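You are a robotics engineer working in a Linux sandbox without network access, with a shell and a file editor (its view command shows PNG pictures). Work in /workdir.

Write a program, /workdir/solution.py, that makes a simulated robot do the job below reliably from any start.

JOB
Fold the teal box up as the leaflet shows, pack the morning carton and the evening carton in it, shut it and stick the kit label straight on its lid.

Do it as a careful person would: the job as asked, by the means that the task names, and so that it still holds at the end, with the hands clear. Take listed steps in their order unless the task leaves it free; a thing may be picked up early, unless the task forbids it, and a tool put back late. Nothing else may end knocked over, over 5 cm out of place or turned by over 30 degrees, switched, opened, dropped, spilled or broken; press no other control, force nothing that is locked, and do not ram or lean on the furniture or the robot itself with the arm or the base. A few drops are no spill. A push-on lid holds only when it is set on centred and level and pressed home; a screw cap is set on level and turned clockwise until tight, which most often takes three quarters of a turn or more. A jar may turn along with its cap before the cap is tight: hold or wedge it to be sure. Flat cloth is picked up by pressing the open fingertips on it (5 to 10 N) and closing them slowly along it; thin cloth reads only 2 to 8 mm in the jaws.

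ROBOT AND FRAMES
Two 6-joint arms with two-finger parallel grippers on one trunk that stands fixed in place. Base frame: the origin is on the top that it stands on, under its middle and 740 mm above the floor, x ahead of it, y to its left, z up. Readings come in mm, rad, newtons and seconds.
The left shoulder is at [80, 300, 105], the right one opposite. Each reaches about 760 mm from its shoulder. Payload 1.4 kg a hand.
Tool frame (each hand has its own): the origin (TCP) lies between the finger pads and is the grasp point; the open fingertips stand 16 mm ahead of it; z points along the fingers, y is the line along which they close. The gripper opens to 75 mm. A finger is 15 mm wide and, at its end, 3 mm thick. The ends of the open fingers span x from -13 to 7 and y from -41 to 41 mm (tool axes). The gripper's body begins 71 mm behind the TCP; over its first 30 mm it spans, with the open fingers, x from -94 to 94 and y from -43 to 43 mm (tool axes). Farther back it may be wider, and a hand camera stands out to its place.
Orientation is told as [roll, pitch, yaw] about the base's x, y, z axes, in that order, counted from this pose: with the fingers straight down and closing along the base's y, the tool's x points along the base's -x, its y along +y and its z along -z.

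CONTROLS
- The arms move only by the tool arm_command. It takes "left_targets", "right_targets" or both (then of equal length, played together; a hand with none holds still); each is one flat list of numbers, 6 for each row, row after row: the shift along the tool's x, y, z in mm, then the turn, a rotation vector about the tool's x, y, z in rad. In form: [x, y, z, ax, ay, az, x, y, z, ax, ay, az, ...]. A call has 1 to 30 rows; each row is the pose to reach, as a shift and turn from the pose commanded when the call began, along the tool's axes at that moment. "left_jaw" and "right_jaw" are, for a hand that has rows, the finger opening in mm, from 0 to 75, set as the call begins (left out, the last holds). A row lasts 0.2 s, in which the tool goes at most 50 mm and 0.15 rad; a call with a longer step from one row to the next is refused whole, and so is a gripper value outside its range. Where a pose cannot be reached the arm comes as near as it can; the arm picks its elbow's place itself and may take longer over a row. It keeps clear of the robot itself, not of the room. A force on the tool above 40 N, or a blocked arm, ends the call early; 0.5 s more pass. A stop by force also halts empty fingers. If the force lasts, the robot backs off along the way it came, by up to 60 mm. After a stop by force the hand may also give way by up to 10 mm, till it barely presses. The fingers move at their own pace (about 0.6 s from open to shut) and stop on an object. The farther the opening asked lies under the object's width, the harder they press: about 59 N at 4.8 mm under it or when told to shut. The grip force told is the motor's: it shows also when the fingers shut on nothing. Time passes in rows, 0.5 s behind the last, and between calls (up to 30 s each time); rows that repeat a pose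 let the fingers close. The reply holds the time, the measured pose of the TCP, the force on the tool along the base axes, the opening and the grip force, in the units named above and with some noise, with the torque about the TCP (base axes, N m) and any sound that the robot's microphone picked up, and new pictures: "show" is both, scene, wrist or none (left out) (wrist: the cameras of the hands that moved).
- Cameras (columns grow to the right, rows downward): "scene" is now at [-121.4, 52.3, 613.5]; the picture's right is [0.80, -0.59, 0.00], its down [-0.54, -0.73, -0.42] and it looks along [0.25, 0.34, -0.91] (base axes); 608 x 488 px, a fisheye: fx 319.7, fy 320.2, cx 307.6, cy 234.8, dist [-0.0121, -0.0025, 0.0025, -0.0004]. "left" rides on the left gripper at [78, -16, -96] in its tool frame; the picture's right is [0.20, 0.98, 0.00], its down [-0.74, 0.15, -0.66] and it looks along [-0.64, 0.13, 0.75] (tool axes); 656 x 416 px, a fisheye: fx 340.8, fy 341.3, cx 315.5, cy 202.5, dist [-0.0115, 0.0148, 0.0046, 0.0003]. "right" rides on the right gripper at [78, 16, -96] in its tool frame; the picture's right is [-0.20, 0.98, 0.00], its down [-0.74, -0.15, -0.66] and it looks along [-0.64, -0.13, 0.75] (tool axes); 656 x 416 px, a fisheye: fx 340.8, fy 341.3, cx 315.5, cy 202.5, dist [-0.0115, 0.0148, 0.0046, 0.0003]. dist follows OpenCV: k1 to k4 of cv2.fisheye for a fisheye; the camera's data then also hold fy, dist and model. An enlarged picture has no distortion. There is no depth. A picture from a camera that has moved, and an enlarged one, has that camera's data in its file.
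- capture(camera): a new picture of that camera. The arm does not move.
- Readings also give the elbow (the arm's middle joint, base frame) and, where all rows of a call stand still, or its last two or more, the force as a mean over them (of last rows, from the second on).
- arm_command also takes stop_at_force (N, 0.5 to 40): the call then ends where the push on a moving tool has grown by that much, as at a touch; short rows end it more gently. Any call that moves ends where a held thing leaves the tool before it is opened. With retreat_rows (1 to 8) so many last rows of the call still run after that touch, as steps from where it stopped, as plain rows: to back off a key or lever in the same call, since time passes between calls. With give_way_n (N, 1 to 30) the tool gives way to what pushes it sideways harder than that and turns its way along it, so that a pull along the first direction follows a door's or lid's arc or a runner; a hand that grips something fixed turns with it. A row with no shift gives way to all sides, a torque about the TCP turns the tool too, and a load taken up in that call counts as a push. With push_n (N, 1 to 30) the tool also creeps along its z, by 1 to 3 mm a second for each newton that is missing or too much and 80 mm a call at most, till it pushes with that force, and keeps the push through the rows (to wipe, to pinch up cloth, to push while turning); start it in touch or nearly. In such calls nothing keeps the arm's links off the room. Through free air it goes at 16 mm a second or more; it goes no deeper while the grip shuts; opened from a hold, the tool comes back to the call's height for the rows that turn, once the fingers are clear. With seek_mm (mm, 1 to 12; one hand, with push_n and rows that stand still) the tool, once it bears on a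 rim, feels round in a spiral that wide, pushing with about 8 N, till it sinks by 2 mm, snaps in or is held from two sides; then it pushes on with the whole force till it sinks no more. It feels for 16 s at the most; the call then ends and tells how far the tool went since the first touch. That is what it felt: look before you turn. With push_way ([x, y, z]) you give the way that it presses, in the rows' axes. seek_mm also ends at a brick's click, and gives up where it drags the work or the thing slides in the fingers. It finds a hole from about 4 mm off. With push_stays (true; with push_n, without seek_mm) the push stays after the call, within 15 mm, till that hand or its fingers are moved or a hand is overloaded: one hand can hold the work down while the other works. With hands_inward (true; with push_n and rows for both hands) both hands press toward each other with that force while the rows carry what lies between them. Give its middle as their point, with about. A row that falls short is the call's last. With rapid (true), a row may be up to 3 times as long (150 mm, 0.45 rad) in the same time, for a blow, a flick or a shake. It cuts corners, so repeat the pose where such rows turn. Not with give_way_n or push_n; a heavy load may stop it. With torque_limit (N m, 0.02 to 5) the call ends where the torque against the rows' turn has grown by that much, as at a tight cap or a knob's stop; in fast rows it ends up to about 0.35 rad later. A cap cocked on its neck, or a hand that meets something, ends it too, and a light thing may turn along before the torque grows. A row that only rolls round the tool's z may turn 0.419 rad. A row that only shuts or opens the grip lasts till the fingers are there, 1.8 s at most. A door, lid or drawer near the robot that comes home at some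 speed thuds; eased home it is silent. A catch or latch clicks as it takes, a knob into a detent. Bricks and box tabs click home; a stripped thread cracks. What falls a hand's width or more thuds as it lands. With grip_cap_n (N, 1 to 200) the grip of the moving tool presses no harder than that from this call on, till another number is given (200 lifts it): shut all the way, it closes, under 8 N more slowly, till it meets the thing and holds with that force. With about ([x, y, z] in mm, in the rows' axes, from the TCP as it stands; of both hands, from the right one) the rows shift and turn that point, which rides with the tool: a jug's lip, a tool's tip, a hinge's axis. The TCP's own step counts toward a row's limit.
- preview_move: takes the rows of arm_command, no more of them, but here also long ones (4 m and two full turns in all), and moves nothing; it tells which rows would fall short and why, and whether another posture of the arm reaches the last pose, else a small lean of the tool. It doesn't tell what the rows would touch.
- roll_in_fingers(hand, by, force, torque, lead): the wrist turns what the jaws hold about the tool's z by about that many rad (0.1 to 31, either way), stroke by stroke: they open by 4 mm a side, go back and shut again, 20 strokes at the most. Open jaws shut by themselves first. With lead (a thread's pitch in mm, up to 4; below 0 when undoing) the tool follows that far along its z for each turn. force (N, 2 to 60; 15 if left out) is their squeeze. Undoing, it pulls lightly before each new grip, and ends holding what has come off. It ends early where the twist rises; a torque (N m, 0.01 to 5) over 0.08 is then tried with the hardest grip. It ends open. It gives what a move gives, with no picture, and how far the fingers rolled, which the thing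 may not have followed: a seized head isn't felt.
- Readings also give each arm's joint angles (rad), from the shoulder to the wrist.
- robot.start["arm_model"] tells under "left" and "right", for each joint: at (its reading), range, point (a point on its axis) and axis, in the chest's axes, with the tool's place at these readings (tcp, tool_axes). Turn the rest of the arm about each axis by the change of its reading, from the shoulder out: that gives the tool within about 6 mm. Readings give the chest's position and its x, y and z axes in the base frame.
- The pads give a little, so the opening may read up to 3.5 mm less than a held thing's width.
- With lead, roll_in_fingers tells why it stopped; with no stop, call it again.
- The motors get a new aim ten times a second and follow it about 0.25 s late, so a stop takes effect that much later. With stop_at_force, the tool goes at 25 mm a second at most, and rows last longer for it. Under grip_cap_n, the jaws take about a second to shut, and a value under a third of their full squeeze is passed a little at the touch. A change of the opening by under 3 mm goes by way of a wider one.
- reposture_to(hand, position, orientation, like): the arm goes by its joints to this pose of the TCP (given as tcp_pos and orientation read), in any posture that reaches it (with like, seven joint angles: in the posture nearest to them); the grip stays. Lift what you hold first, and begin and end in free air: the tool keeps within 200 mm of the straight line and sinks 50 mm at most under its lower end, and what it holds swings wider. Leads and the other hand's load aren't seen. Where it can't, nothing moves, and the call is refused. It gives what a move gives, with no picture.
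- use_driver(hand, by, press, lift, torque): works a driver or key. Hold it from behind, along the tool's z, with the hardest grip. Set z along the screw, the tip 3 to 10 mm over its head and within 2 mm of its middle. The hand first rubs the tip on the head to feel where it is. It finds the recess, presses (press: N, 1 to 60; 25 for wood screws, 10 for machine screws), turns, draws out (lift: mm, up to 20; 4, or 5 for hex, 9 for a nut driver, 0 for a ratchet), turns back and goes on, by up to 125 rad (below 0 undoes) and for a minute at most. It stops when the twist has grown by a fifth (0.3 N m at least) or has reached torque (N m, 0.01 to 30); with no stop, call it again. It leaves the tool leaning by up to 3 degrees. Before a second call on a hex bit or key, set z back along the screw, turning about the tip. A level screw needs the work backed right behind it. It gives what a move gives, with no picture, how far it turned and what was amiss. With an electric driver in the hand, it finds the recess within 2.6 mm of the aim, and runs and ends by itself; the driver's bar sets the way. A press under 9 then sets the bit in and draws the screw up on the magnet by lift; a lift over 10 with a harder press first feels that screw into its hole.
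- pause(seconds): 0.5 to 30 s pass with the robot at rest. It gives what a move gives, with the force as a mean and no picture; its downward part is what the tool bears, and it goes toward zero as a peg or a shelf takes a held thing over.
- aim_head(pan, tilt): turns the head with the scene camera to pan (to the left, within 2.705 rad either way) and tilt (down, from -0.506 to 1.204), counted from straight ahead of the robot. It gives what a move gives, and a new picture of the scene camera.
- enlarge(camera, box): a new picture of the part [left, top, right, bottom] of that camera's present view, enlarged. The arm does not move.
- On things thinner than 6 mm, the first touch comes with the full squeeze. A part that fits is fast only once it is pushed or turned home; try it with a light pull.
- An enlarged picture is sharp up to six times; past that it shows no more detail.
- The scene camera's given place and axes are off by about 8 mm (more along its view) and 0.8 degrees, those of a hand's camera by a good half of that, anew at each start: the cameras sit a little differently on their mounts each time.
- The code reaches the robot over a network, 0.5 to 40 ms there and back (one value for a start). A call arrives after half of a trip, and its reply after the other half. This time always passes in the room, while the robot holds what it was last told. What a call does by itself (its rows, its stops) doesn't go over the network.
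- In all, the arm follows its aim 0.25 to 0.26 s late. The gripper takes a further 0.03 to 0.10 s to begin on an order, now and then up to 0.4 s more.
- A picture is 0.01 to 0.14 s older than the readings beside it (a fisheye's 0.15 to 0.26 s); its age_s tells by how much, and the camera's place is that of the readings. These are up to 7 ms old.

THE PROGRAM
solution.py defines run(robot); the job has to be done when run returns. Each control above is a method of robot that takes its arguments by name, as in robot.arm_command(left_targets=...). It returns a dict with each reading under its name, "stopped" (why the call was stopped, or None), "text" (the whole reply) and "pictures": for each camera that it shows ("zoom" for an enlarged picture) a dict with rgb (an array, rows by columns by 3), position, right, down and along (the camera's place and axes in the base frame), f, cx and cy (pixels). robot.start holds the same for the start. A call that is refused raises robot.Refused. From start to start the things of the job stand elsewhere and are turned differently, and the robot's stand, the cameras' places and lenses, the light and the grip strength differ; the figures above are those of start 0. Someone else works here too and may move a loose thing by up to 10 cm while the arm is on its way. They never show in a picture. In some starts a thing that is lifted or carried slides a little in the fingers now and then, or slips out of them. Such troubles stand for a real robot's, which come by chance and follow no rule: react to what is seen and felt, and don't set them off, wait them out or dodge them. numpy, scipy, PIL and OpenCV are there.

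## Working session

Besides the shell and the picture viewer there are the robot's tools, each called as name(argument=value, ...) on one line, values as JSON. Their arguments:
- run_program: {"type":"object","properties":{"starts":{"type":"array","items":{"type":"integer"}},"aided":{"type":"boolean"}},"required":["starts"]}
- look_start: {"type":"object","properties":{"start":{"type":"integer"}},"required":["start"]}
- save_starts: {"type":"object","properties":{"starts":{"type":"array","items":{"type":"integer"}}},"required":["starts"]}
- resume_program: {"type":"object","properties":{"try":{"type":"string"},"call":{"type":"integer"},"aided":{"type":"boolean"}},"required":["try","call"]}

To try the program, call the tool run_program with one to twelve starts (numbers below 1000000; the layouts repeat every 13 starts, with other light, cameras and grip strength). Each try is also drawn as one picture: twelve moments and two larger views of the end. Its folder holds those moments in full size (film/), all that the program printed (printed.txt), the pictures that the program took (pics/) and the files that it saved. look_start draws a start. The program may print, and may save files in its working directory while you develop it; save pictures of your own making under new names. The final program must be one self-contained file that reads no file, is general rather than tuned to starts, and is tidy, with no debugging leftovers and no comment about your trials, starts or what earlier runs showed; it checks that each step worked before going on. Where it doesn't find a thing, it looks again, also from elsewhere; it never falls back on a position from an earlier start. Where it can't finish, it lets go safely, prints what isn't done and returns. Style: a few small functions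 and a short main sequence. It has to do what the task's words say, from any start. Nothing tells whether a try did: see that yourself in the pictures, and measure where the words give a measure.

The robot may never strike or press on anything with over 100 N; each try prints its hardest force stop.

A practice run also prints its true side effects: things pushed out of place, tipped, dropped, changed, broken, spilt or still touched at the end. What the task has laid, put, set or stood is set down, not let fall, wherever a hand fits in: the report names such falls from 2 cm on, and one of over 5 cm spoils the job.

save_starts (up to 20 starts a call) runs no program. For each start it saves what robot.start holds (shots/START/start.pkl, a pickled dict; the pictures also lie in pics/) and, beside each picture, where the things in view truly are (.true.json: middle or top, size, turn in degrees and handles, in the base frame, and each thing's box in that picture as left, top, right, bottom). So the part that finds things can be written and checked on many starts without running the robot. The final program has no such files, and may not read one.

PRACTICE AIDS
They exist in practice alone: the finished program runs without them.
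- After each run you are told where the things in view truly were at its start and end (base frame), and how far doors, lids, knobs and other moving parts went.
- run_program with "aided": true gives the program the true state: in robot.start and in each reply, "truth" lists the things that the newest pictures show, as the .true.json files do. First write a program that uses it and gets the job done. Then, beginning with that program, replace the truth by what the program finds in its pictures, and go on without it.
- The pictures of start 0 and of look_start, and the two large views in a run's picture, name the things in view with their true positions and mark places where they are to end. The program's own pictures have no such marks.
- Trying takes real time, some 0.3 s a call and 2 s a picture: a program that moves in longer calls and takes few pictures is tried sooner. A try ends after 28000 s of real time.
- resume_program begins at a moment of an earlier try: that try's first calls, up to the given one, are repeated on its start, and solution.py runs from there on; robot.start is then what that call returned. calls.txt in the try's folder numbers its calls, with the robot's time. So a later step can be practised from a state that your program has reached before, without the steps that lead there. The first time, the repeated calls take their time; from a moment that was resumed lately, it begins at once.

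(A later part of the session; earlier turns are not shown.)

```bash
cd /workdir/dev; cat rig.py find.py
```

```text
from cal import *
import re  # top
from scipy.sparse.csgraph import dijkstra  # top

# ---- Moving the arms ----

OPEN = 75.0
PARKED = np.array([-0.3, -0.3, 1.75, 1.1, 1.57, 0.0])
UPRIGHT = aim([0, 0, 0], -Z, -Y)
# Upright cylinders round the things, in their own frames: x, y and radius. The label stands for its feeder.
BULKS = {"label": [(0, -10, 42)] + [(x, y, 42) for x in (-28, 28) for y in (12, 68)],
         **dict.fromkeys(("morning", "evening"), [(-23, 0, 30), (23, 0, 30)])}


class Trouble(Exception):
    pass


def cheapest_way(postures, lack):
    """The best way from the first posture to the second by way of others, and the room that it lacks at its worst."""
    costs, lacks = length((postures[:, None] - postures) * [1, 1, 1, 0.6, 0.5, 0.4]) + 0.1, {}
    while True:
        way, onward = [0], dijkstra(costs, indices=1, return_predecessors=True)[1]
        while way[-1] != 1:
            way.append(onward[way[-1]])
        legs = list(zip(way, way[1:]))
        if all(leg in lacks for leg in legs):
            return postures[way], max(lacks[leg] for leg in legs)
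        a, b = min((leg for leg in legs if leg not in lacks), key=min)
        passed = np.linspace(postures[a], postures[b], 4 + int(14 * costs[a, b]))
        lacks[a, b] = lacks[b, a] = lack(passed[1:-1]).max()
        costs[a, b] = costs[b, a] = costs[a, b] + (lacks[a, b] / 6) ** 2


class Arm:
    """One arm, led through stations: true poses, each with the force that the fingertips are to exert there."""

    def __init__(self, rig, hand):
        self.rig, self.hand, self.errors = rig, hand, ERROR_MEAN
        self.side, self.mirror = -SIDE[hand], np.array([-SIDE[hand], 1, 1])
        self.jaw, self.grip, self.load, self.trail, self.springs, self.clicked, self.bias = OPEN, None, [], [], None, False, 0
        self.hear(rig.state)
        self.restart(self.read, lost=1)

    def restart(self, sent, lost):
        self.sent, self.wanted, self.drag, self.lost = sent, joints(self.hand, sent), np.zeros(6), lost
        self.goal, self.push = true_pose(self.hand, self.errors, self.wanted), np.zeros(3)

    def hear(self, state):
        self.read = rpy_pose(state[self.hand + "_tcp_pos"], state[self.hand + "_orientation"])
        self.q = joints(self.hand, self.read)
        self.width, self.squeeze = state[self.hand + "_gripper_width"], state[self.hand + "_gripper_force"]
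        self.clicked |= "heard: click" in state.get("text", "")

    @property
    def other(self):
        return self.rig.arms["left" if self.hand == "right" else "right"]

    @property
    def strain(self):
        return joints(self.hand, self.sent) - FRICTION * self.drag - self.q

    @property
    def pose(self):
        return true_pose(self.hand, self.errors, self.q, STIFFNESS * self.strain)

    @property
    def felt(self):
        """The force that the fingertips exert, told by how far the soft joints give way."""
        return np.linalg.lstsq(levers(self.hand, self.q) / (STIFFNESS * FRICTION)[:, None], self.strain / FRICTION, rcond=None)[0]

    def at(self, where, stance, point=TIP, push=(0, 0, 0), box=None):
        """A station for a point of the hand, in the box's frame, mirrored so that x points to this hand's own side.

        The stance gives in degrees the hand's lean outward, its lean to the front and its spin from the front outward.
        """
        (out, front, spin), box = np.radians(stance), self.rig.box if box is None else box
        T = shift(*self.mirror * where) @ turn("y", self.side * out) @ turn("x", front) @ turn("z", self.side * spin)
        return box @ T @ UPRIGHT @ shift(*-self.mirror[[1, 0, 2]] * point), box[:3, :3] @ (self.mirror * push)

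    def where(self, point=TIP, pose=None):
        T = inverse(self.rig.box) @ (self.pose if pose is None else pose)
        return self.mirror * carry(T, self.mirror[[1, 0, 2]] * point)

    def lag(self, station):
        """How far the fingers have given way sideways from a station, in the axes that stations are given in."""
        behind = (inverse(self.pose) @ station[0])[:2, 3]
        return self.mirror * (self.rig.box[:3, :3].T @ self.pose[:3, :2] @ behind)

    def joints(self, T):
        return true_joints(self.hand, self.errors, T)

    def balls(self, q):
        """The balls that cover this arm with its fingertips and its load."""
        tips = [(4, -3, s * max(self.jaw, self.width) / 2, 3, 14) for s in (1, -1)]
        return balls(self.hand, q, tips + self.load)

    def room(self, T, jaw=0):
        """Millimetres by which poses keep clear of the joints' limits, the robot itself, the table and the things about."""
        q, own = self.joints(T), balls(self.hand, joints(self.hand, T))[HAND_BALLS]
        height, parked = (own[..., 1:, 2] - own[..., 1:, 3]).min(-1), gap(own, balls(self.other.hand, PARKED)[UPPER_BALLS])
        own = np.concatenate([own, as_balls(carry(T[..., None, :, :], [(0, s * jaw / 2, 16) for s in (1, -1)]))], -2)
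        return np.min([leeway(q), body_gap(balls(self.hand, q)), parked, post_gap(own, self.rig.obstacles()), height + 8], 0)

    def commands(self, path):
        """Joint commands that lead by as much as the joints' friction and the force will hold the arm back."""
        poses, pushes = (np.array(column) for column in zip(*path))
        wanted = within_ranges(self.hand, self.joints(poses))
        led = wanted + give(self.hand, wanted, pushes)
        for i, q in enumerate(wanted):
            self.drag, self.wanted = np.clip(self.drag + 3 * (q - self.wanted) / FRICTION, -1, 1), q
            led[i] += FRICTION * self.drag
        self.goal, self.push = path[-1]
        return np.vstack([joints(self.hand, self.sent), np.clip(led, LOW + 0.015, HIGH - 0.015)])

    def strides(self, way):
        """The steps between joint angles, each as a share of the longest that a row may be."""
        poses = forward(self.hand, way)
        return (length(to_row(inverse(poses[:-1]) @ poses[1:]).reshape(-1, 2, 3)) / [48, 0.143]).max(1)

    def way(self, stations, step=25.0):
        path = [(self.goal, self.push)]
        for station in stations:
            (T, push), (last, pushed) = station if isinstance(station, tuple) else (station, np.zeros(3)), path[-1]
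            poses = between(last, T, step, least=length(push - pushed) / 2.5)
            path += [(P, pushed + (push - pushed) * (i + 1) / len(poses)) for i, P in enumerate(poses)]
        return path[1:]

    def move(self, *stations, jaw=None, cap=200, step=25.0, rest=0):
        path = self.way(stations, step)
        if self.springs is None:
            self.trail += [(inverse(self.rig.box) @ T, self.jaw) for T, _ in [(self.goal, 0)] + path[1:-1:2]]
        self.rig.play({self: path + path[-1:] * rest}, jaw, cap)
        self.rig.check(length(self.felt) < length(self.push) + 11, f"the {self.hand} hand is blocked")

    def pinch(self, cap, thinnest, thickest):
        self.move(self.goal, jaw=0, cap=cap, rest=6)
        self.rig.check(thinnest <= self.width <= thickest, f"the {self.hand} hand's grasp missed")

    def land(self, *stations):
        """Comes down on something with a light push, and makes sure that it is there."""
        self.move(*stations, step=5, rest=1)
        self.rig.check(self.pose[2, 3] > self.goal[2, 3] - 7, f"the {self.hand} hand finds nothing to bear on")

    def leave(self, *stations, **options):
        """Moves on to a place in free air, from which there is no need to go back."""
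        self.move(*stations, **options)
        self.trail, self.springs = [], None

    def rise(self, height, **options):
        self.leave(self.goal, shift(z=height) @ self.goal, **options)

    def will_leave(self, *steps, springs=()):
        """Lays down the stations and jaw openings by which the hand is to let go, and how folds will then spring back."""
        self.trail, self.springs = [(inverse(self.rig.box) @ station[0], jaw) for station, jaw in steps[::-1]], springs

    def release(self):
        """Gets clear of the box by the way that was laid down, or else by the way that the hand came."""
        if self.grip and self.push.any():
            self.move(self.goal)
        self.rig.folds.update(self.springs or {})
        self.grip, self.springs = None, None
        for jaw, steps in itertools.groupby(self.trail[::-1], key=lambda step: step[1]):
            poses = [self.rig.box @ T for T, _ in steps]
            self.rig.play({self: self.way([self.goal] * (1 if jaw == self.jaw else 4) + poses, 18)}, None if jaw == self.jaw else jaw)
            del self.trail[-len(poses):]

    def cut_trail(self):
        """Forgets the part of the way back that lies beyond where the hand has stopped."""
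        offs = [length(to_row(inverse(self.goal) @ self.rig.box @ T) * np.repeat([1, 60], 3)) for T, _ in self.trail]
        if self.springs is None and min(offs, default=99) < 35:
            del self.trail[max(np.argmin(offs), 1):]

    def clearance(self, q, about):
        """Millimetres by which postures keep clear of some balls, the things about, the table and the robot itself."""
        own, posts = self.balls(q), np.vstack([self.rig.obstacles(), (0, 0, 2000, 0, 0)])
        reach = carry(turn("z", SIDE[self.hand] * q[:, 0]), own[:, 1, :3] - [60, 300 * SIDE[self.hand], 0])[:, 0]
        return np.min([gap(own, about), post_gap(own, posts), body_gap(own) + 8, reach - 25], 0)

    def stopovers(self, ends):
        """Postures drawn back from both ends of a way, and more at random about it and toward the parked one."""
        T, draw = forward(self.hand, ends), self.rig.chance.uniform
        drawn = [joints(self.hand, shift(z=up) @ T @ shift(z=-back)) for up, back in ((50, 0), (0, 50), (50, 50), (0, 110))]
        along = ends[0] + draw(-0.3, 1.3, (300, 1)).clip(0, 1) * (ends[1] - ends[0])
        along[:, 1:] += draw(-1, 1, (300, 1)).clip(0) * (PARKED - along)[:, 1:]
        spare = np.array([0.1, 0.1, 0.1, 0.08, 0.45, 0.1])
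        return np.vstack([*drawn, along + draw(0.1, 1, (300, 1)) * draw(-0.8, 0.8, (300, 6))]).clip(LOW + spare, HIGH - spare)

    def route(self, end):
        """The postures by which the arm gets to the end on a short way with room to spare."""
        about = np.vstack([self.other.balls(self.other.q), as_balls(self.rig.card())])
        ends = np.array([self.wanted, end])
        least = self.clearance(ends, about) - 3

        def lack(q):
            needed = np.minimum((np.abs(q[:, None] - ends).max(2) * 40 + least).min(1), 25)
            return np.maximum(needed - self.clearance(q, about), 0)

        others = self.stopovers(ends)
        stops, short = cheapest_way(np.vstack([ends, others[lack(others) < 1][:70]]), lack)
        if short > 8: self.rig.note(f"tight route {short:.0f} {least}", self)  # dev
        self.rig.check(short < 22, f"the {self.hand} arm finds no free way")
        return stops

    def regain(self):
        """After a stop it is unsure what the arm was last told. A short move settles that; if it is refused, the next is longer."""
        q = joints(self.hand, shift(12 * (self.lost - 1), 0, 5 * self.lost) @ self.read)
        T, self.lost = forward(self.hand, np.clip(q, LOW + 0.04, HIGH - 0.04)), min(self.lost + 1, 5)
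        self.rig.call("reposture_to", hand=self.hand, position=T[:3, 3].tolist(), orientation=pose_rpy(T).tolist())
        self.restart(T, lost=0)

    def travel(self, station, jaw=None):
        """Lets go of the box and goes through free air to a station, joint by joint."""
        self.release()
        if self.lost:
            self.regain()
        self.jaw, end = self.jaw if jaw is None else jaw, self.joints(station[0] if isinstance(station, tuple) else station)
        self.rig.check(leeway(end) > -60, f"the {self.hand} hand cannot reach there")
        stops = self.route(within_ranges(self.hand, end))
        way = [np.linspace(a, b, int(15 * self.strides(np.linspace(a, b, 13)).max()) + 2)[1:] for a, b in zip(stops, stops[1:])]
        self.rig.play({self: [(T, np.zeros(3)) for T in true_pose(self.hand, self.errors, np.vstack(way))]}, jaw)

    def park(self, posture=PARKED):
        if np.abs(self.wanted - posture).max() > 0.15:
            self.travel(forward(self.hand, posture))

    def look(self):
        self.rig.call("pause", seconds=0.5)
        view = View(self.rig.robot.capture(camera=self.hand)["pictures"][self.hand])
        view.pose = self.pose @ mount(self.hand) @ from_row(self.errors[16:])
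        return view


class Rig:
    """The robot, and what is known of the box and of the things about it."""

    def __init__(self, robot):
        self.robot, self.state, self.chance = robot, robot.start, np.random.default_rng(0)
        self.arms = {hand: Arm(self, hand) for hand in SIDE}
        self.box, self.folds, self.things, self.mishaps, self.mover = SAME, {}, {}, [], None
        self.scene, self.scene_error, self.borders, self.walls = None, SAME, None, []

    def note(self, *args, **kwargs): pass  # dev

    def check(self, good, complaint):
        if not good:
            raise Trouble(complaint)

    def will_sweep(self, **folds):
        """Tells a rehearsal of angles that panels are about to pass."""

    def call(self, control, **arguments):
        try:
            self.state = getattr(self.robot, control)(**arguments)
        except self.robot.Refused as refusal:
            raise Trouble(str(refusal)) from refusal
        for arm in self.arms.values():
            arm.hear(self.state)
        return self.state

    def obstacles(self):
        things = [(*carry(T, (x, y, 0))[:2], radius, T[2, 3], 0) for name, T in self.things.items() for x, y, radius in BULKS[name]]
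        return np.array(things + self.walls, float).reshape(-1, 5)

    def card(self):
        return carry(self.box, folded(self.folds, *list_spots()))

    def in_turn(self):
        """The arms in the order in which they let go: one that holds the box after one that works on it."""
        return sorted(self.arms.values(), key=lambda arm: (arm.grip is not None, arm.hand != self.mover))

    def park(self):
        for arm in self.in_turn():
            arm.park()

    def play(self, paths, jaw=None, cap=200):
        """Plays the arms' paths together; the jaw and the cap on its force are those of the first arm."""
        n, first = max(len(path) for path in paths.values()), next(iter(paths))
        ways = {arm: arm.commands((path + path[-1:] * n)[:n]) for arm, path in paths.items()}
        parts = np.floor(np.max([arm.strides(way) for arm, way in ways.items()], 0)).astype(int) + 1
        marks = np.cumsum(np.repeat(1 / parts, parts))
        order = {} if jaw is None else {first.hand + "_jaw": float(jaw), "grip_cap_n": cap}
        first.jaw, self.mover = first.jaw if jaw is None else jaw, first.hand
        for chunk in np.split(marks, range(30, len(marks), 30)):
            for arm, way in ways.items():
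                poses = forward(arm.hand, np.transpose([np.interp(chunk, range(n + 1), column) for column in way.T]))
                order[arm.hand + "_targets"], arm.sent = to_row(inverse(arm.sent) @ poses).ravel().tolist(), poses[-1]
            reply, order = self.call("arm_command", **order), {}
            if reply["stopped"] or re.search(rf"would meet|out of reach.*: row (\d+, )*{len(chunk)} \(", reply["text"]):
                return self.take_up(paths, chunk, reply["stopped"] or "a pose was out of reach")

    def take_up(self, paths, chunk, why):
        """A stop resets both arms' commands. They go on if all it means is that card has left fingers that carry nothing."""
        before = {arm: (arm.goal, arm.push) for arm in self.arms.values()}
        for arm in before:
            arm.restart(arm.read, lost=1)
        stop = re.search(r"row (\d+) \((\w+) hand\).*left the tool", why)
        if not stop or self.arms[stop[2]].load or self.arms[stop[2]].grip:
            for arm in paths:
                arm.cut_trail()
            raise Trouble(why)
        done = int(chunk[min(int(stop[1]), len(chunk)) - 1])
        self.play({arm: arm.way(paths.get(arm, [])[done:] or [station]) for arm, station in before.items()})
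from rig import *

# ---- Finding things ----

LANES = np.arange(-400, 401, 10.0)
TOPS = {"blank": CARD, "morning": 17, "evening": 17, "label": 75}


def screens(rig):
    """Balls round all of the robot that may stand before the head's camera."""
    return np.vstack([arm.balls(joints(arm.hand, arm.pose)) for arm in rig.arms.values()] + [BODY[BODY[:, 2] > 0]]) + [0, 0, 0, 7]


def look_about(rig, pan=0.0):
    rig.scene = View(rig.call("aim_head", pan=pan, tilt=1.1)["pictures"]["scene"], rig.scene_error, screens(rig))
    return rig.scene


def look_at(rig, points, border=15):
    """An enlarged picture of the points from the head's camera."""
    uv, size = rig.scene.pixels(points), np.array(rig.scene.red.shape[::-1])
    half = min(np.ptp(uv, axis=0).max() / 2 + border, size[1] / 2 - 1)
    middle = np.clip((uv.min(0) + uv.max(0)) / 2, half, size - half - 1)
    part = np.r_[middle - half, middle + half].astype(int).tolist()
    return View(rig.robot.enlarge(camera="scene", box=part)["pictures"]["zoom"], rig.scene_error, screens(rig))


def recognise(view, name, guess, span, turns=range(0, 360, 10)):
    """The pose of a thing's top face in the plane of a guess and within a span of it, or None."""
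    cell = 7 if name == "blank" else 3
    score, T = match(view, name, match(view, name, guess, span, turns, cell)[1], 2 * cell, range(-7, 8), cell / 3)
    steps, drawn = np.arange(-270.0, 270), np.full((540, 540), 255, np.uint8)
    for colour, corners in PATTERNS[name]:
        cv2.fillConvexPoly(drawn, np.int32(corners) + 270, colour)
    seen = view.plan(view.colours, T, steps, steps)
    shown = min(seen[drawn == colour, colour].mean() for colour in dict(PATTERNS[name]))
    view.score = score + round(shown, 1) * 100  # dev
    return T if score > 0.35 and shown > 0.45 else None


def search(rig, names):
    """Looks for things with the head, to all sides and with the arms in other postures if need be."""
    found = {}
    for pan, lean in itertools.product((0.0, -0.8, 0.8), (0, 0.45, -0.35)):
        for arm in rig.arms.values():
            arm.park(PARKED + lean * np.array([1, 1, -1, 0, 0, 0]))
        look_about(rig, pan)
        for name in [name for name in names if name not in found]:
            span, cell, border = (350, 7, 150) if name == "blank" else (700, 4, 55)
            rough = match(rig.scene, name, shift(150, 0, TOPS[name]), span, range(0, 360, 10), cell)[1]
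            if (T := recognise(view := look_at(rig, [rough[:3, 3]], border), name, rough, 45)) is not None:
                found[name] = T
            rig.note(f"search {name} {view.score:.2f} {place_of(rough if T is None else T) * [1, 1, 57.3]}")  # dev
        if len(found) == len(names):
            break
    rig.park()
    if pan or lean:
        look_about(rig)
    rig.check(len(found) == len(names), f"not to be seen: {', '.join(set(names) - set(found))}")
    return found


def find_borders(rig):
    """Finds, lane by lane, how far the dark table lies free ahead: up to its edge or to the foot of the standing leaflet."""
    xs, view = np.arange(200, 620, 4.0), rig.scene
    points = np.stack(np.meshgrid(xs, LANES, [0]), -1)[:, :, 0]
    view.screens = np.vstack([view.screens, [(x, y, height * 0.7, radius + 25) for x, y, radius, height, _ in rig.obstacles()]])
    grey = view.plan(view.green, SAME, xs, LANES)
    hidden = view.screened(points) | (grey == 0) | (panel_at(carry(inverse(rig.box), points)) < 255)
    rise = np.log(grey[:, 4:] + 1) - np.log(grey[:, :-4] + 1)
    steps = median_filter(rise * ~maximum_filter(hidden, (3, 9))[:, 2:-2], (3, 1)) > 0.2
    border = np.where(steps.any(1), steps.argmax(1) + 3, len(xs) - 1)
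    seen = (hidden & (xs > 290) & (xs < xs[border, None])).sum(1) < 3
    seen[border.argmin()] |= not seen.any()
    rig.borders = median_filter(np.minimum(xs[border], np.interp(LANES, LANES[seen], median_filter(xs[border[seen]], 7))), 5)
    # Where the table is deep, what cuts the view of it short is something that stands on it.
    if np.percentile(rig.borders, 80) > 450:
        rig.walls = [(x + 135, y, 140, 265, 0.45) for x, y in zip(rig.borders[::4], LANES[::4]) if x < 480]
    rig.note(f"borders {rig.borders[::4].astype(int)} walls {len(rig.walls)}")  # dev


def survey(rig):
    """Finds the flat blank, the cartons, the label and the free part of the table."""
    rig.things, rig.walls = search(rig, TOPS), []
    rig.box = shift(z=-CARD) @ rig.things.pop("blank")
    find_borders(rig)


def locate(rig, panels=()):
    """Finds the box anew, with the angles of its loose walls and of some more panels."""
    if rig.scene is None:
        return
    panels = dict.fromkeys([wall for wall, fast in (("back", 180), ("front", 82)) if 0 < rig.folds.get(wall, 0) < fast] + list(panels))
    ranges = {name: (-80, 0) if name == "base" else (0, 110) for name in panels}
    box, folds, share = fit_box(look_at(rig, rig.card()), rig.box, rig.folds, ranges)
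    if share < 0.6 and not any(arm.trail for arm in rig.arms.values()):
        rig.note(f"poor fit {share:.2f}")  # dev
        rig.park()
        agreement, steps = overlap(look_about(rig), rig.box), np.arange(-140, 141, 20)
        places = rig.box @ place(*grid(steps, steps, np.arange(-0.9, 1, 0.15)))
        rig.box = rough_fit(rig.scene, best((agreement(B, rig.folds), B) for B in places)[1], rig.folds, {})[0]
        box, folds, share = fit_box(look_at(rig, rig.card(), 25), rig.box, rig.folds, ranges)
    rig.fitted = box, folds, share, panels  # dev
    rig.note("located", box=True)  # dev
    rig.check(share > 0.4, "the box does not look as it should")
    rig.box = box
    rig.folds.update({name: folds[name] if abs(folds[name]) > 7 else 0 for name in panels})
```

```bash
cd /workdir/dev; cat fold.py side.py
```

```text
from lay import *

# ---- Back wall, front wall and ears ----


def hold(arm, spot, force, stance):
    """Presses the flat card onto the table with the shut fingers."""
    def at(z, force=0):
        return arm.at((*spot, z), stance, CORNER, -force * Z)

    arm.other.park()
    arm.travel(at(35), jaw=1)
    arm.move(at(20), at(12), at(7), at(CARD), at(CARD, force))
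    arm.will_leave((at(35), 1))


def follow(arm, at, angles, parts, most):
    """Goes along an arc in several parts, each of which makes up for the hand's lag in the one before."""
    lag = np.zeros(3)
    for part in np.array_split(angles, parts):
        arm.move(*[at(angle, lag) for angle in part], step=14)
        behind = arm.lag(at(part[-1], 0))
        arm.rig.note(f"follow {np.round(part[-1])} {behind}", arm)  # dev
        arm.rig.check(length(behind) < 2 * most, f"the {arm.hand} hand is stuck")
        lag = np.clip(lag + behind, -most, most)


def take_edge(arm, x):
    """One open finger's corner presses against the wing's cut edge and takes it up by friction; tells whether it held."""
    point, outward, radius = (CORNER[0], -22.5, CORNER[2]), ray(Y, X, 19), 178 - 0.347 * x

    def at(angle, behind=0, force=0, lift=0):
        spot = (x, 51.5, 0) + radius * ray(Y, Z, angle) + behind * outward
        edge = shift(*arm.mirror * spot) @ hinged(0 * Z, "z", -19 * arm.side) @ hinged(0 * Z, "x", 0.5 * angle - 8)
        push = lift * ray(Y, Z, angle + 90) - force * ray(outward, Z, angle)
        return arm.at(0 * Z, (30, 0, 90), point, box=arm.rig.box @ edge)[0], arm.rig.box[:3, :3] @ (arm.mirror * push)

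    arm.travel(at(14, 16), jaw=45)
    arm.move(*[at(angle, 8) for angle in (8, 4, 2, 1)], at(0, 7, 0, -2), at(0, 3, 1.5, -1.5), at(0, 0, 3.5, -1), at(0, 0, 5.5, -1), rest=1)
    arm.will_leave((at(32, 25), 45))
    arm.rig.note("bite", arm, point=point)  # dev
    arm.move(at(0, 0, 5.5, -0.5), *[at(a, 0, min(5.5, 7 - a / 10), min(1.2, a / 8)) for a in np.r_[0:2:0.4, 2:8:1.2, 8:41:2.5]])
    arm.rig.note("lifted", arm, point=point)  # dev
    if held := length(arm.where(point)[1:] - [51.5, 0]) > radius - 7:
        arm.rig.call("pause", seconds=4)
        arm.rig.folds["back"] = 14
        arm.move(*[at(20 + 20 * share, 0, 3 * share, share) for share in (0.8, 0.6, 0.4, 0.2, 0)], at(20, 9))
    return held


def lift_lid(arm):
    hold(arm.other, (0, -10), 13, (25, 0, 90))
    arm.rig.check(any(take_edge(arm, x) for x in (95, 103, 88)), "the finger slips off the card's edge")


def sweep_back(arm, stance, force, top):
    """The shut fingers reach behind the wing's edge and lead the lid and the back wall up; the crease needs time to set."""
    start = arm.rig.folds.get("back") or 18

    def at(angle, shifted=0, force=0, bite=0):
        upright = max(angle, 90)
        where = (97, 51.5, 1.5) + 145 * ray(Y, Z, angle) - min(19, 1.5 * start) * ray(Y, Z, upright) - 4 * ray(Y, Z, upright + 90)
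        push = force * ray(Y, Z, angle + 90) - bite * max(0, np.cos(np.radians(angle))) ** 2 * ray(Y, Z, angle)
        return arm.at(where + shifted, stance(angle), CORNER, push)

    behind = (12 + start / 6) * Y
    arm.travel(at(start, behind + 40 * Z), jaw=1)
    arm.move(at(start, behind), at(start), at(start, bite=2.6), step=12)
    arm.rig.will_sweep(back=min(top - 14, 100))
    follow(arm, lambda angle, lag: at(angle, lag, force * min(1, (angle - start) / 20), 2.6), np.linspace(start + 4, top, 16), 4, 15)
    arm.rig.call("pause", seconds=9)
    arm.rig.folds["back"] = 0.54 * top
    arm.move(*[at(top - share * (0.42 * top + 10), 0, (1 - share) * force) for share in np.linspace(0, 1, 9)], step=16)
    arm.rise(35)


def bend_back(arm):
    hold(arm.other, (34, -22), 13, (25, 3, 90))
    sweep_back(arm, lambda angle: (35, min(0.3 * angle - 10, 14), min(70 + angle / 3, 90)), 1.1, 98)


def raise_back(arm):
    hold(arm.other, (120, 0), 13, (40, 0, 0))
    sweep_back(arm, lambda angle: (38, 8, 90), 1.3, 142)


def tip_over(arm):
    """Presses the raised lid down, so that the box comes to lie on it or to lean on what stands behind."""
    def on_lid(angle, above=0):
        return arm.at((40, 51.5, 5 + above) + 95 * ray(Y, Z, angle), (25, max(0, angle - 50), 90), CORNER)

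    rig = arm.rig
    back, lowest = rig.folds.get("back") or 47, 23 if rig.walls else 3
    arm.travel(on_lid(back + 12, 25), jaw=1)
    arm.move(*[on_lid(angle) for angle in np.linspace(back + 10, lowest, 12)], step=12)
    rig.folds.update(back=back, base=lowest - back)
    rig.note("tipped", arm)  # dev
    arm.leave(on_lid(lowest, 60))
    arm.park()
    locate(rig, ["base"])
    rig.check(rig.folds["base"] < -18, "the box does not stay on its back")


def bend_front(arm):
    """Takes the front wall, which stands in the air while the box lies on its back, and folds it against the table."""
    def on_wall(tilt, slope, before=0, above=0):
        box = arm.rig.box @ hinged((0, 51.5, 0), "x", -tilt) @ hinged((0, -51.5, 1.5), "x", tilt + 90 - slope)
        return arm.at((30, -51.5 - before, 34 - before / 4 + above), (30, 0, 90), CORNER, box=box)

    arm.other.park()
    if not arm.rig.folds.get("base"):
        tip_over(arm)
    tilt = -arm.rig.folds["base"]
    arm.travel(on_wall(tilt, tilt + 35, 22, 45), jaw=60)
    arm.move(on_wall(tilt, tilt + 35, 22), step=12)
    arm.pinch(30, 1, 6)
    arm.rig.note("pinched", arm)  # dev
    arm.move(*[on_wall(share * tilt, 102 + share * (tilt - 67), share * 22) for share in np.linspace(1, 0, 14)], rest=14)
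    arm.rig.folds.update(base=0, front=54)
    arm.move(on_wall(0, 85))
    arm.will_leave((on_wall(0, 85, 20, 10), 50), (on_wall(0, 85, 20, 50), 50))


def on_front(arm, slope=91, force=0, lifted=0, above=0):
    box = shift(z=lifted) @ arm.rig.box @ hinged((0, -51.5, 1.5), "x", 90 - slope)
    lean = 20 if arm.rig.folds.get(arm.hand + " outer") else 33
    return arm.at((62, -51.5, 32 + above), (lean, 0, 90), CORNER, -force * Z, box)


def on_side(arm, slope=90, force=0, lifted=0):
    along = -5 if arm.rig.folds.get(arm.other.hand + " inner", 0) > 75 else 12
    return arm.at((85, along, 26 + lifted), (0, 50, 0), TIP, -force * Z)


def grip_front(arm):
    """Takes the leaning front wall between the upright fingers, which sets it upright, and presses it onto the table."""
    def astride_front(slope, above=0):
        return shift(*arm.rig.box[:3, 1] * (3 - 45 * np.cos(np.radians(slope)))) @ on_front(arm, 85, above=above - 2)[0], 0 * Z

    slope = arm.rig.folds.get("front", 54)
    arm.travel(astride_front(slope, 50), jaw=50)
    arm.move(astride_front(slope), step=14)
    arm.pinch(40, 1, 6)
    arm.grip, arm.rig.folds["front"], rest = on_front, 90, max(slope - 2, 62)
    arm.will_leave((astride_front(rest, 5), 50), (astride_front(rest, 50), 50), springs={"front": rest})
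    if slope < 60:
        arm.move(on_front(arm), on_front(arm, 100, 6), rest=20)
    arm.move(on_front(arm), on_front(arm, force=8))
    arm.rig.note("gripped", arm, point=CORNER)  # dev


def grip_side(arm):
    """Clamps a finished side wall, and with it the ears within."""
    before = shift(*arm.rig.box[:3, :3] @ [15 * arm.side, -35, 0]) @ on_side(arm, lifted=60)[0], 0 * Z
    arm.travel(before, jaw=34)
    arm.move(on_side(arm, lifted=50), on_side(arm), step=14)
    arm.pinch(45, 6.5, 12)
    arm.grip = on_side
    arm.will_leave((on_side(arm, lifted=50), 30), (before, 30))
    arm.move(on_side(arm, force=8))
    arm.rig.note("clamped", arm)  # dev


def take_hold(arm, grip):
    if arm.grip is not grip:
        arm.rig.park()
        locate(arm.rig)
        (grip_front if grip is on_front else grip_side)(arm)
        locate(arm.rig)


def fold_flap(arm, name, at, force, top):
    """Pushes an ear or a wing well past its place, to which it then springs back."""
    start = arm.rig.folds.get(name, 0)
    arm.travel(at(start - 24, 35 * X + 25 * Z), jaw=1)
    arm.move(at(start - 24, 25 * X), at(start - 24), step=14)
    follow(arm, lambda angle, lag: at(angle, lag, force), np.linspace(start, top, 12), 3, 8)
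    arm.rig.call("pause", seconds=5)
    arm.rig.folds[name] = 88
    arm.leave(*[at(angle) for angle in (130, 110, 90, 70)], at(70, 30 * X + 28 * Z))


def fold_ear(arm, wall):
    """The push on a back ear raises the back wall for a while."""
    def at(angle, shifted=0, force=0):
        stance, slope = (21, 0, 90), rest
        if wall == "back":
            *stance, slope = (np.interp(angle, *course) for course in (([90, 140], [53, 42]), ([0, 50], [15, 33]), ([65, 125], [0, 80]),
                                                                       ([0, 20, 70, 130], [rest, 88, 86, 74])))
        way = ray(X, -s * Y, angle + 90)
        where = carry(hinged((0, s * 51.5, 1.5), "x", s * (slope - 90)), (85, s * 51.5, 34) + 34 * ray(X, -s * Y, angle) - 8 * way)
        return arm.at(where + shifted, stance, TIP, force * way)

    take_hold(arm.other, on_front)
    s, rest = PANELS[wall][1][1], arm.rig.folds[wall]
    fold_flap(arm, f"{arm.hand} {wall} ear", at, 1.3, 154 + 4 * s)


def fold_front_ear(arm):
    fold_ear(arm, "front")


def fold_back_ear(arm):
    fold_ear(arm, "back")
from fold import *

# ---- The double side walls ----


def side_panels(hand):
    return [f"{hand} {panel}" for panel in ("outer", "top", "inner")]


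def behind_side(arm, angle, force=0, shifted=0):
    where = (88.2, -26, 1.5) + 104 * ray(X, Z, angle) + shifted
    return arm.at(where, (np.interp(angle, [20, 90], [42, 10]), angle / 3.5, (angle - 96) / 4), TIP, force * ray(X, Z, angle + 90))


def raise_side(arm):
    """The other hand lifts the box, so that this one gets under the flat side wall and can bend it up."""
    holder, held = arm.other, on_side if arm.rig.folds.get(arm.other.hand + " inner") else on_front
    take_hold(holder, held)
    arm.travel(behind_side(arm, 10, shifted=38 * X + 50 * Z), jaw=1)
    holder.move(held(holder), held(holder, 72), held(holder, 72, lifted=55), step=12)
    arm.move(behind_side(arm, 10, shifted=38 * X), behind_side(arm, 10), step=14)
    arm.rig.play({arm: arm.way([behind_side(arm, 20, 0.7)], 9), holder: holder.way([held(holder, 72), held(holder, 72, 6)], 9)})
    arm.rig.note("down", arm, holder)  # dev
    arm.move(*[behind_side(arm, angle, 0.9) for angle in range(30, 91, 10)])
    holder.move(held(holder, force=8), rest=15)
    arm.rig.note("up", arm)  # dev
    arm.rig.folds[arm.hand + " outer"] = 48
    arm.leave(*[behind_side(arm, angle) for angle in range(80, 35, -10)], behind_side(arm, 40, shifted=30 * X + 30 * Z))


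def wedge_ears(arm):
    """Drags the back wall upright by its ear and bears on both ears with the fingers' flat, which keeps both walls up.

    The nearer to the wall the fingers land on the ear, the more they raise it.
    """
    def at(angle, push=(0, 0, 0), shifted=0):
        return arm.at((86, 38.5, 1.5) + 58 * ray(Y, Z, angle) + shifted, (65, 30, 0), (-5, -5.3, -2), push)

    start, lead = np.clip(arm.rig.folds["back"], 66, 82) + 36 - arm.bias, 2 * Y
    arm.travel(at(start, shifted=30 * Z), jaw=1)
    for most in (1.8, 3, 99):
        arm.land(at(start, shifted=lead + 8 * Z), at(start, shifted=lead), at(start, -3.5 * Z, lead))
        arm.rig.note(f"landed {lead[1]:.1f}", arm)  # dev
        if abs(short := arm.where(pose=at(start)[0])[1] - arm.where()[1]) < most:
            break
        arm.move(at(start, shifted=lead + 8 * Z))
        lead = lead + 0.8 * short * Y
    arm.move(*[at(angle, (0, 0.02 * (100 - angle), -5)) for angle in np.linspace(start, 131, 8)], at(131, -13 * Z), rest=1)
    arm.rig.note("wedged", arm)  # dev
    arm.will_leave((at(131, shifted=10 * Z), 1), (at(131, shifted=(45, -15, 28)), 1), springs={"back": 75})
    arm.rig.folds["back"] = 87


def prop_walls(arm):
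    """Props the front and the back wall with the other hand. Too low, their ears block the side's top; too high, they do themselves."""
    rig, prop = arm.rig, arm.other
    take_hold(arm, on_front)
    arm.move(on_front(arm, 89, 8))
    for _ in range(2):
        prop.release()
        locate(rig)
        wedge_ears(prop)
        locate(rig)
        if abs(short := 87 - rig.folds["back"]) < 3.3:
            rig.folds["front"], prop.springs["front"] = 87, 60
            arm.will_leave((on_front(arm, 89, above=50), 30))
            return arm.release()
        prop.bias = np.clip(prop.bias + 0.6 * short, -5, 5)
    raise Trouble("the back wall does not stand upright")


def astride(arm, depth, lean, jaw, push=(-1.5, 0, 0), angle=90):
    """The outer fingertip against the outer wall, so far below its top."""
    where = (89.7, -8, 1.5) + (59 - depth) * ray(X, Z, angle)
    return arm.at(where, (lean, 28, 0), (0.5, -jaw / 2, 16), push)


def roll_over(arm):
    """Pushes the outer wall upright and the inner one over its top, and ends with the fingers astride them."""
    def rolling(angle, jaw=0):
        way = ray(X, Z, angle + 90)
        return arm.at((88, -8, 60.6) + 46 * ray(X, Z, angle) - 4 * way, (12, 28, 0), (0.5, jaw / 2, 16), 1.4 * way - 0.3 * X)

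    arm.clicked = False
    outer, top, inner = (arm.rig.folds.get(name, 0) for name in side_panels(arm.hand))
    if top + inner < 45:
        arm.travel(behind_side(arm, 30, shifted=35 * X + 30 * Z), jaw=1)
        arm.move(*[behind_side(arm, angle, 0.7) for angle in np.linspace(30, 90, 8)])
        arm.move(*[rolling(angle) for angle in range(95, 150, 6)])
        arm.move(rolling(155, 20), rolling(160, 45), *[rolling(angle, 60) for angle in range(165, 190, 4)], jaw=60)
    elif outer < 75:
        arm.travel(astride(arm, -45, 45, OPEN, 0 * X, 32), jaw=OPEN)
        arm.move(*[astride(arm, 13, np.interp(angle, [45, 90], [45, 12]), OPEN, -0.5 * X, angle) for angle in range(30, 91, 10)])
    else:
        arm.travel(astride(arm, -30, 12, 30, 0 * X), jaw=60)
        arm.move(astride(arm, 13, 12, 30, 0 * X), step=12)
    arm.move(astride(arm, 13, 12, 46), astride(arm, 15, 12, 46), astride(arm, 18, 12, 46), jaw=46, rest=2)
    arm.rig.call("pause", seconds=9)
    arm.rig.note("rolled", arm)  # dev


def seat_tab(arm):
    """Squeezes the two walls lightly and strokes down them, which sinks the tab into its slot, then presses it home."""
    def stroke(depth, force=0):
        return arm.at((85, -28 + 0.53 * max(depth, 38), 60.6 - depth), (0, 28, 0), TIP, (0, 0.3 * force, -force))

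    def on_top(height, force=0):
        return arm.at((80.5, -5, height), (66, 25, 0), (-4, -4.3, 2), (0.1 * force, 0, -force))

    rig = arm.rig
    rig.folds.update(dict.fromkeys(side_panels(arm.hand), 90))
    arm.will_leave((stroke(-22), 46))
    arm.move(astride(arm, 26, 4, 46), astride(arm, 38, -3, 46, (-1, 0, -4)), step=8)
    for _ in range(2):
        arm.move(astride(arm, 38, -3, 36, (-0.5, 0, -2)), jaw=36)
        arm.move(*[astride(arm, 38, -2, jaw, -2 * Z) for jaw in (28, 20, 12)], *[stroke(38, force) for force in (2, 3, 5)],
                 *[stroke(depth, 7) for depth in range(41, 53, 2)], stroke(51, 4), jaw=8.9, cap=25)
        rig.note("stroked", arm)  # dev
        if arm.clicked:
            break
    rig.check(arm.clicked or arm.squeeze > 1.5, f"the {arm.hand} side's walls are not between the fingers")
    arm.will_leave((stroke(-22), 30))
    arm.travel(on_top(85), jaw=1)
    arm.land(on_top(70), on_top(62, 3))
    arm.move(on_top(62, 14), rest=4)
    rig.note("pressed", arm)  # dev
    arm.leave(on_top(63), on_top(85))
    rig.check(arm.clicked, f"the {arm.hand} tab did not click into its slot")


def close_first_side(arm):
    """The front and the back wall have to be held up until the side is clamped."""
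    prop_walls(arm)
    arm.park()
    locate(arm.rig)
    roll_over(arm)
    seat_tab(arm)
    arm.other.springs = {}
    grip_side(arm)


def close_second_side(arm):
    take_hold(arm.other, on_side)
    roll_over(arm)
    seat_tab(arm)
```

```bash
cd /workdir/dev; cat label.py; cat show.py; cat calls.py; cat fk.sh; ls /workdir/runs | tail -14
```

```text
from lid import *

# ---- The label ----

FINGER_EDGE = np.array([(6, 2, 16), (-5, 2, 16), (-17, 4, 3), (-30, 7, -11), (-50, 15, -32), (6, 7, -11), (6, 15, -32)])
LABEL_PLACE = shift(20, 0, LID_TOP)
# The ways to lay the label: its turn on the lid and the hand's tilt.
FLIPS, TILTS = grid((0, np.pi), np.radians((35, 43, 51, 60)))


def label_spot(azimuth):
    """Where the fingertips pinch the label, with y along the fingers."""
    return shift(np.clip(20 * azimuth, -15, 15), -28 - 5 * abs(np.sin(azimuth))) @ turn("z", azimuth)


def pinching(tilt, camera, jaw=0):
    """The hand's pose about its lower fingertip, with its camera to the right (1) or to the left (-1)."""
    return turn("x", tilt) @ aim([0, 0, 16], -Z, camera * X) @ shift(y=-camera * jaw / 2)


def scoop(azimuth, tilt, camera):
    """Poses by which the lower finger gets under the label's overhang and lifts it, and the pose that pinches it."""
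    low = -2 - 15 / np.tan(tilt)
    return np.array([label_spot(azimuth) @ shift(0, y, z) @ pinching(tilt, camera, jaw)
                     for y, z, jaw in ((-28, 30, 50), (-28, low, 50), (0, low, 50), (0, 1, 50), (0, 1, 14), (0, 1, 0))])


def laying(target, spot, tilt, camera, share=0):
    """The hand's pose with the label's far edge at its place; at share 1 the label is straight, at 0 it lies flat."""
    reach, slope = carry(inverse(spot), outline("label"))[:, 1].max(), share * (np.pi / 2 - tilt)
    return target @ spot @ shift(0, reach * (1 - np.cos(slope)), reach * np.sin(slope) + 3.5) @ pinching(tilt, camera)


def label_presser(arm):
    """A function that gives stations on the label, with the hand turned so that it has most room beside the other one."""
    def at(stance, x, y, above=0, force=0):
        return on_lid(arm, x + arm.side * LABEL_PLACE[0, 3], y, above + 2, force, stance)

    def room(stance):
        poses = np.array([at(stance, *where)[0] for where in ((12, 0), (12, 0, 30), (24, 37), (24, -37))])
        return min(*arm.room(poses), *hands_gap(arm, poses[:2], arm.other.goal), 18) - abs(stance[0] - 30) / 10 - abs(stance[2]) / 50

    stance = max(itertools.product((15, 30, 45), (-12, 12), (-45, 0, 45, 90, 135)), key=room)
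    arm.rig.note(f"presser {room(stance):.0f} {stance}")  # dev
    return partial(at, stance)


def feeder_gap(spheres):
    return block_gap(spheres, (0, 38, -50), (60, 61, 50))


def hands_gap(arm, own, other):
    return gap(*(balls(hand, joints(hand, T))[..., 1:13, :] for hand, T in ((arm.hand, own), (arm.other.hand, other))))


def laying_merits(arm, spot, camera, places):
    """How good each way to lay the label is, with the box at each of the places."""
    targets = places[..., None, :, :] @ LABEL_PLACE @ turn("z", FLIPS)
    low, high = laying(targets, spot, TILTS, camera), shift(z=25) @ laying(targets, spot, TILTS, camera, 1)
    presser = places[..., None, :, :] @ inverse(arm.rig.box) @ on_lid(arm.other, 12 - arm.side * LABEL_PLACE[0, 3], 0)[0]
    room = np.min([arm.room(low), arm.room(high), np.minimum(hands_gap(arm, low, presser), arm.other.room(presser)) + 10], 0)
    return np.minimum(room, 15) + 20 * (TILTS - 1)


def list_scoops(rig, label):
    """The ways to take the label from its feeder, the best first: merit, poses, arm, spot and the camera's side."""
    options, tilts = [], np.radians(np.arange(30, 76, 5))
    for arm, azimuth, camera in itertools.product(rig.arms.values(), np.radians(np.arange(-90, 91, 10)), (1, -1)):
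        poses = scoop(azimuth, tilts, camera)
        own = balls(arm.hand, joints(arm.hand, label @ poses))[..., 1:, :]
        room = np.minimum(arm.room(label @ poses), feeder_gap(as_balls(carry(inverse(label), own[..., :3]), own[..., 3:]))).min(0)
        finger = as_balls(carry(poses[2][:, None], (FINGER_EDGE + 25 * Y) * [1, camera, 1]))
        merits = 2 * np.minimum(room, 6) + 4 * np.minimum(feeder_gap(finger), 2) + 20 * tilts
        options.append((*best(zip(merits, poses.swapaxes(0, 1))), arm, label_spot(azimuth), camera))
    return sorted(options, key=lambda option: -option[0])


def suits_label(rig):
    """A function that tells how good places of the box are for sticking the label on."""
    scoops = list_scoops(rig, rig.things["label"])[:6]
    return lambda places: np.max([merit - scoops[0][0] + laying_merits(*held, places).max(-1) for merit, _, *held in scoops], 0)


def label_grasp(rig, label):
    merit, poses, arm, *held = best((merit + laying_merits(*held, rig.box).max(), poses, *held) for merit, poses, *held in list_scoops(rig, label))
    rig.note(f"grasp {merit:.0f} {laying_merits(arm, *held, rig.box).max():.0f} {arm.hand} {place_of(held[0]) * [1, 1, 57.3]} {np.degrees(np.arccos(-poses[0, 2, 2])):.0f}")  # dev
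    return arm, 50, poses[0], poses, *held


def take_label(rig):
    arm, poses, spot, camera = approach(rig, "label", lambda label: label_grasp(rig, label))
    label = rig.things["label"]
    arm.move(*label @ poses[:4], step=6)
    rig.note("scooped", arm)  # dev
    arm.move(label @ poses[4], jaw=14, step=7, rest=1)
    arm.move(label @ poses[5], jaw=0, rest=3)
    arm.leave(label @ shift(0, 22, 65) @ poses[5], step=4)
    arm.load = [(4, x, 0, 50, 35) for x in (-20, 20)]
    return arm, spot, camera


def find_label(rig, guess):
    seen = recognise(view := look_at(rig, carry(guess, outline("label")), 25), "label", guess, 25, range(-40, 41, 8))
    rig.note(f"label {view.score:.2f} {None if seen is None else place_of(inverse(guess) @ seen) * [1, 1, 57.3]}")  # dev
    rig.check(seen is not None, "the label is lost")
    return seen


def lay_label(arm, spot, camera):
    """Lays the label down from its far edge on; the other hand pins it while the fingers draw out."""
    rig, presser = arm.rig, arm.other
    _, target, tilt = best(zip(laying_merits(arm, spot, camera, rig.box), LABEL_PLACE @ turn("z", FLIPS), TILTS))
    bring_to_box(arm, shift(z=25) @ laying(target, spot, tilt, camera, 1))
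    target = rig.box @ target
    fingers = arm.pose @ inverse(pinching(np.pi / 2, camera))
    spot = inverse(find_label(rig, fingers @ inverse(spot))) @ fingers
    arm.move(*[shift(z=z) @ laying(target, spot, tilt, camera, 1) for z in (20, 8)], step=6)
    arm.move(*[laying(target, spot, tilt, camera, share) for share in np.linspace(1, 0, 9)], step=4)
    on_label = label_presser(presser)
    presser.travel(on_label(12, 0, 30), jaw=1)
    presser.move(on_label(12, 0, 6), on_label(12, 0), on_label(12, 0, 0, 7), step=6)
    rig.note("pinned", arm, presser)  # dev
    out = [target @ spot @ shift(0, y, z) @ pinching(tilt, camera, 12) for y, z in ((0, 4.5), (-35, 5.5), (-45, 32))]
    arm.load = []
    arm.move(out[0], jaw=12, rest=2)
    arm.leave(*out[1:], step=3)
    return target


def smooth_label(arm):
    on_label = label_presser(arm)
    arm.travel(on_label(14, 0, 30), jaw=1)
    for x in (12, 24):
        arm.leave(on_label(x, 0, 5), *[on_label(x, y, 0, 4) for y in (0, 37, -37)], on_label(x, -37, 5), step=10)
    arm.rise(30)
"""show.py RUN COLS WIDTH calls... : pictures of these calls from the run's log -> pics/m.png"""
from ana import *
L=load(sys.argv[1]);ims=[]
for a in sys.argv[4:] or [n for n in L if L[n]['name'] in ('enlarge','capture')]:
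    n=int(a);im=lp(L[n])['rgb'].copy();w=int(sys.argv[3]);im=cv2.resize(im,(w,im.shape[0]*w//im.shape[1]),interpolation=cv2.INTER_AREA);cv2.putText(im,str(n),(3,14),0,.5,(255,255,0));ims.append(im)
mont(ims,int(sys.argv[2]),int(sys.argv[3]))
"""calls.py RUN A B: truth and forces per call"""
from ana import *
from lab import tline
L=load(sys.argv[1])
for n in range(int(sys.argv[2]),int(sys.argv[3])+1):
    r=L[n]
    if 'left_force' in r: print(n,r['name'],r['clock'],*[f"{h[0]}:{np.round(r[h+'_tcp_pos'])} F{r[h+'_force']} w{r[h+'_gripper_width']}" for h in SIDE],tline(r),r['stopped'] or '')
#!/bin/sh
cd /workdir/dev; python3 build.py; export OMP_NUM_THREADS=1
python3 fake.py $1 $3 > /tmp/a.txt 2>&1 & python3 fake.py $2 $3 > /tmp/b.txt 2>&1; wait; cat /tmp/a.txt /tmp/b.txt | cut -c1-170
for n in $(echo $1,$2 | tr , ' '); do echo -n "$n: "; grep -E '>>|better|goal|grasp|tight|presser' /tmp/fake_start$n/out.txt | awk '{if($2==">>"){if(p!="")printf "%s; ",p; n=$3; p=($5<6)?n" "$4" "$5:""} else if($2=="better"){p=($4<6)?n" "$3" "$4:""} else if($2=="tight") printf "tight%s@%s; ",$4,$1; else if($3<8||($2=="grasp"&&NF>5&&($3<42||$4<3))) printf "%s %s %s; ",$2,$3,$4} END{print p}'; done
074_start5
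074_start7
075_start0
075_start1
075_start10
075_start11
075_start12
075_start2
075_start3
075_start4
075_start5
075_start6
075_start7
075_start9
```

```bash
cd /workdir/dev; grep -n -i -E "hand sees label|search label|grasp .*\[" /workdir/runs/075_start5/out.txt | head -12;  grep -n -i -E "hand sees label|search label|grasp .*\[" /workdir/runs/075_start1/out.txt | head -12; python3 - <<'E'
import cv2, numpy as np
a=cv2.imread('/workdir/runs/075_start5/pics/833_left.png');b=cv2.imread('/workdir/runs/075_start1/pics/606_right.png')
cv2.imwrite('/workdir/pics/m.png',np.hstack([a,b]))
E
```

```text
4:[9] search label 20.41 [ 142. -152. -130.]  
5:[13] search label 90.67 [137.  511.8  99. ]  
14:[91] search label 20.40 [ 154. -156. -130.]  
15:[95] search label 90.70 [149.2 490.8  98. ]  
230:[524] grasp 60 16 left [-15.  -32.9 -80. ] 70  
231:[527] hand sees label 10.53 None  
232:[530] search label 0.29 [ 94. 336. 110.]  
233:[534] search label 90.69 [149.2 490.8  98. ]  
234:[537] grasp 60 16 left [-15.  -32.9 -80. ] 70  
235:[540] hand sees label 10.54 None  
236:[543] search label 0.28 [ 94. 336. 110.]  
237:[547] search label 90.70 [149.2 490.8  98. ]  
4:[9] search label 90.76 [215.  175.5  94. ]  
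13:[84] search label 90.79 [229. 172.  94.]  
240:[533] grasp 62 16 right [-15. -33. -90.] 75  
241:[536] hand sees label 40.47 None  
242:[539] search label 90.79 [229. 172.  94.]  
243:[539] grasp 62 16 right [-15. -33. -90.] 75  
244:[542] hand sees label 30.44 None  
245:[545] search label 90.79 [229. 172.  94.]  
246:[545] grasp 62 16 right [-15. -33. -90.] 75  
247:[548] hand sees label 50.49 [-3.  2. -1.]  
```

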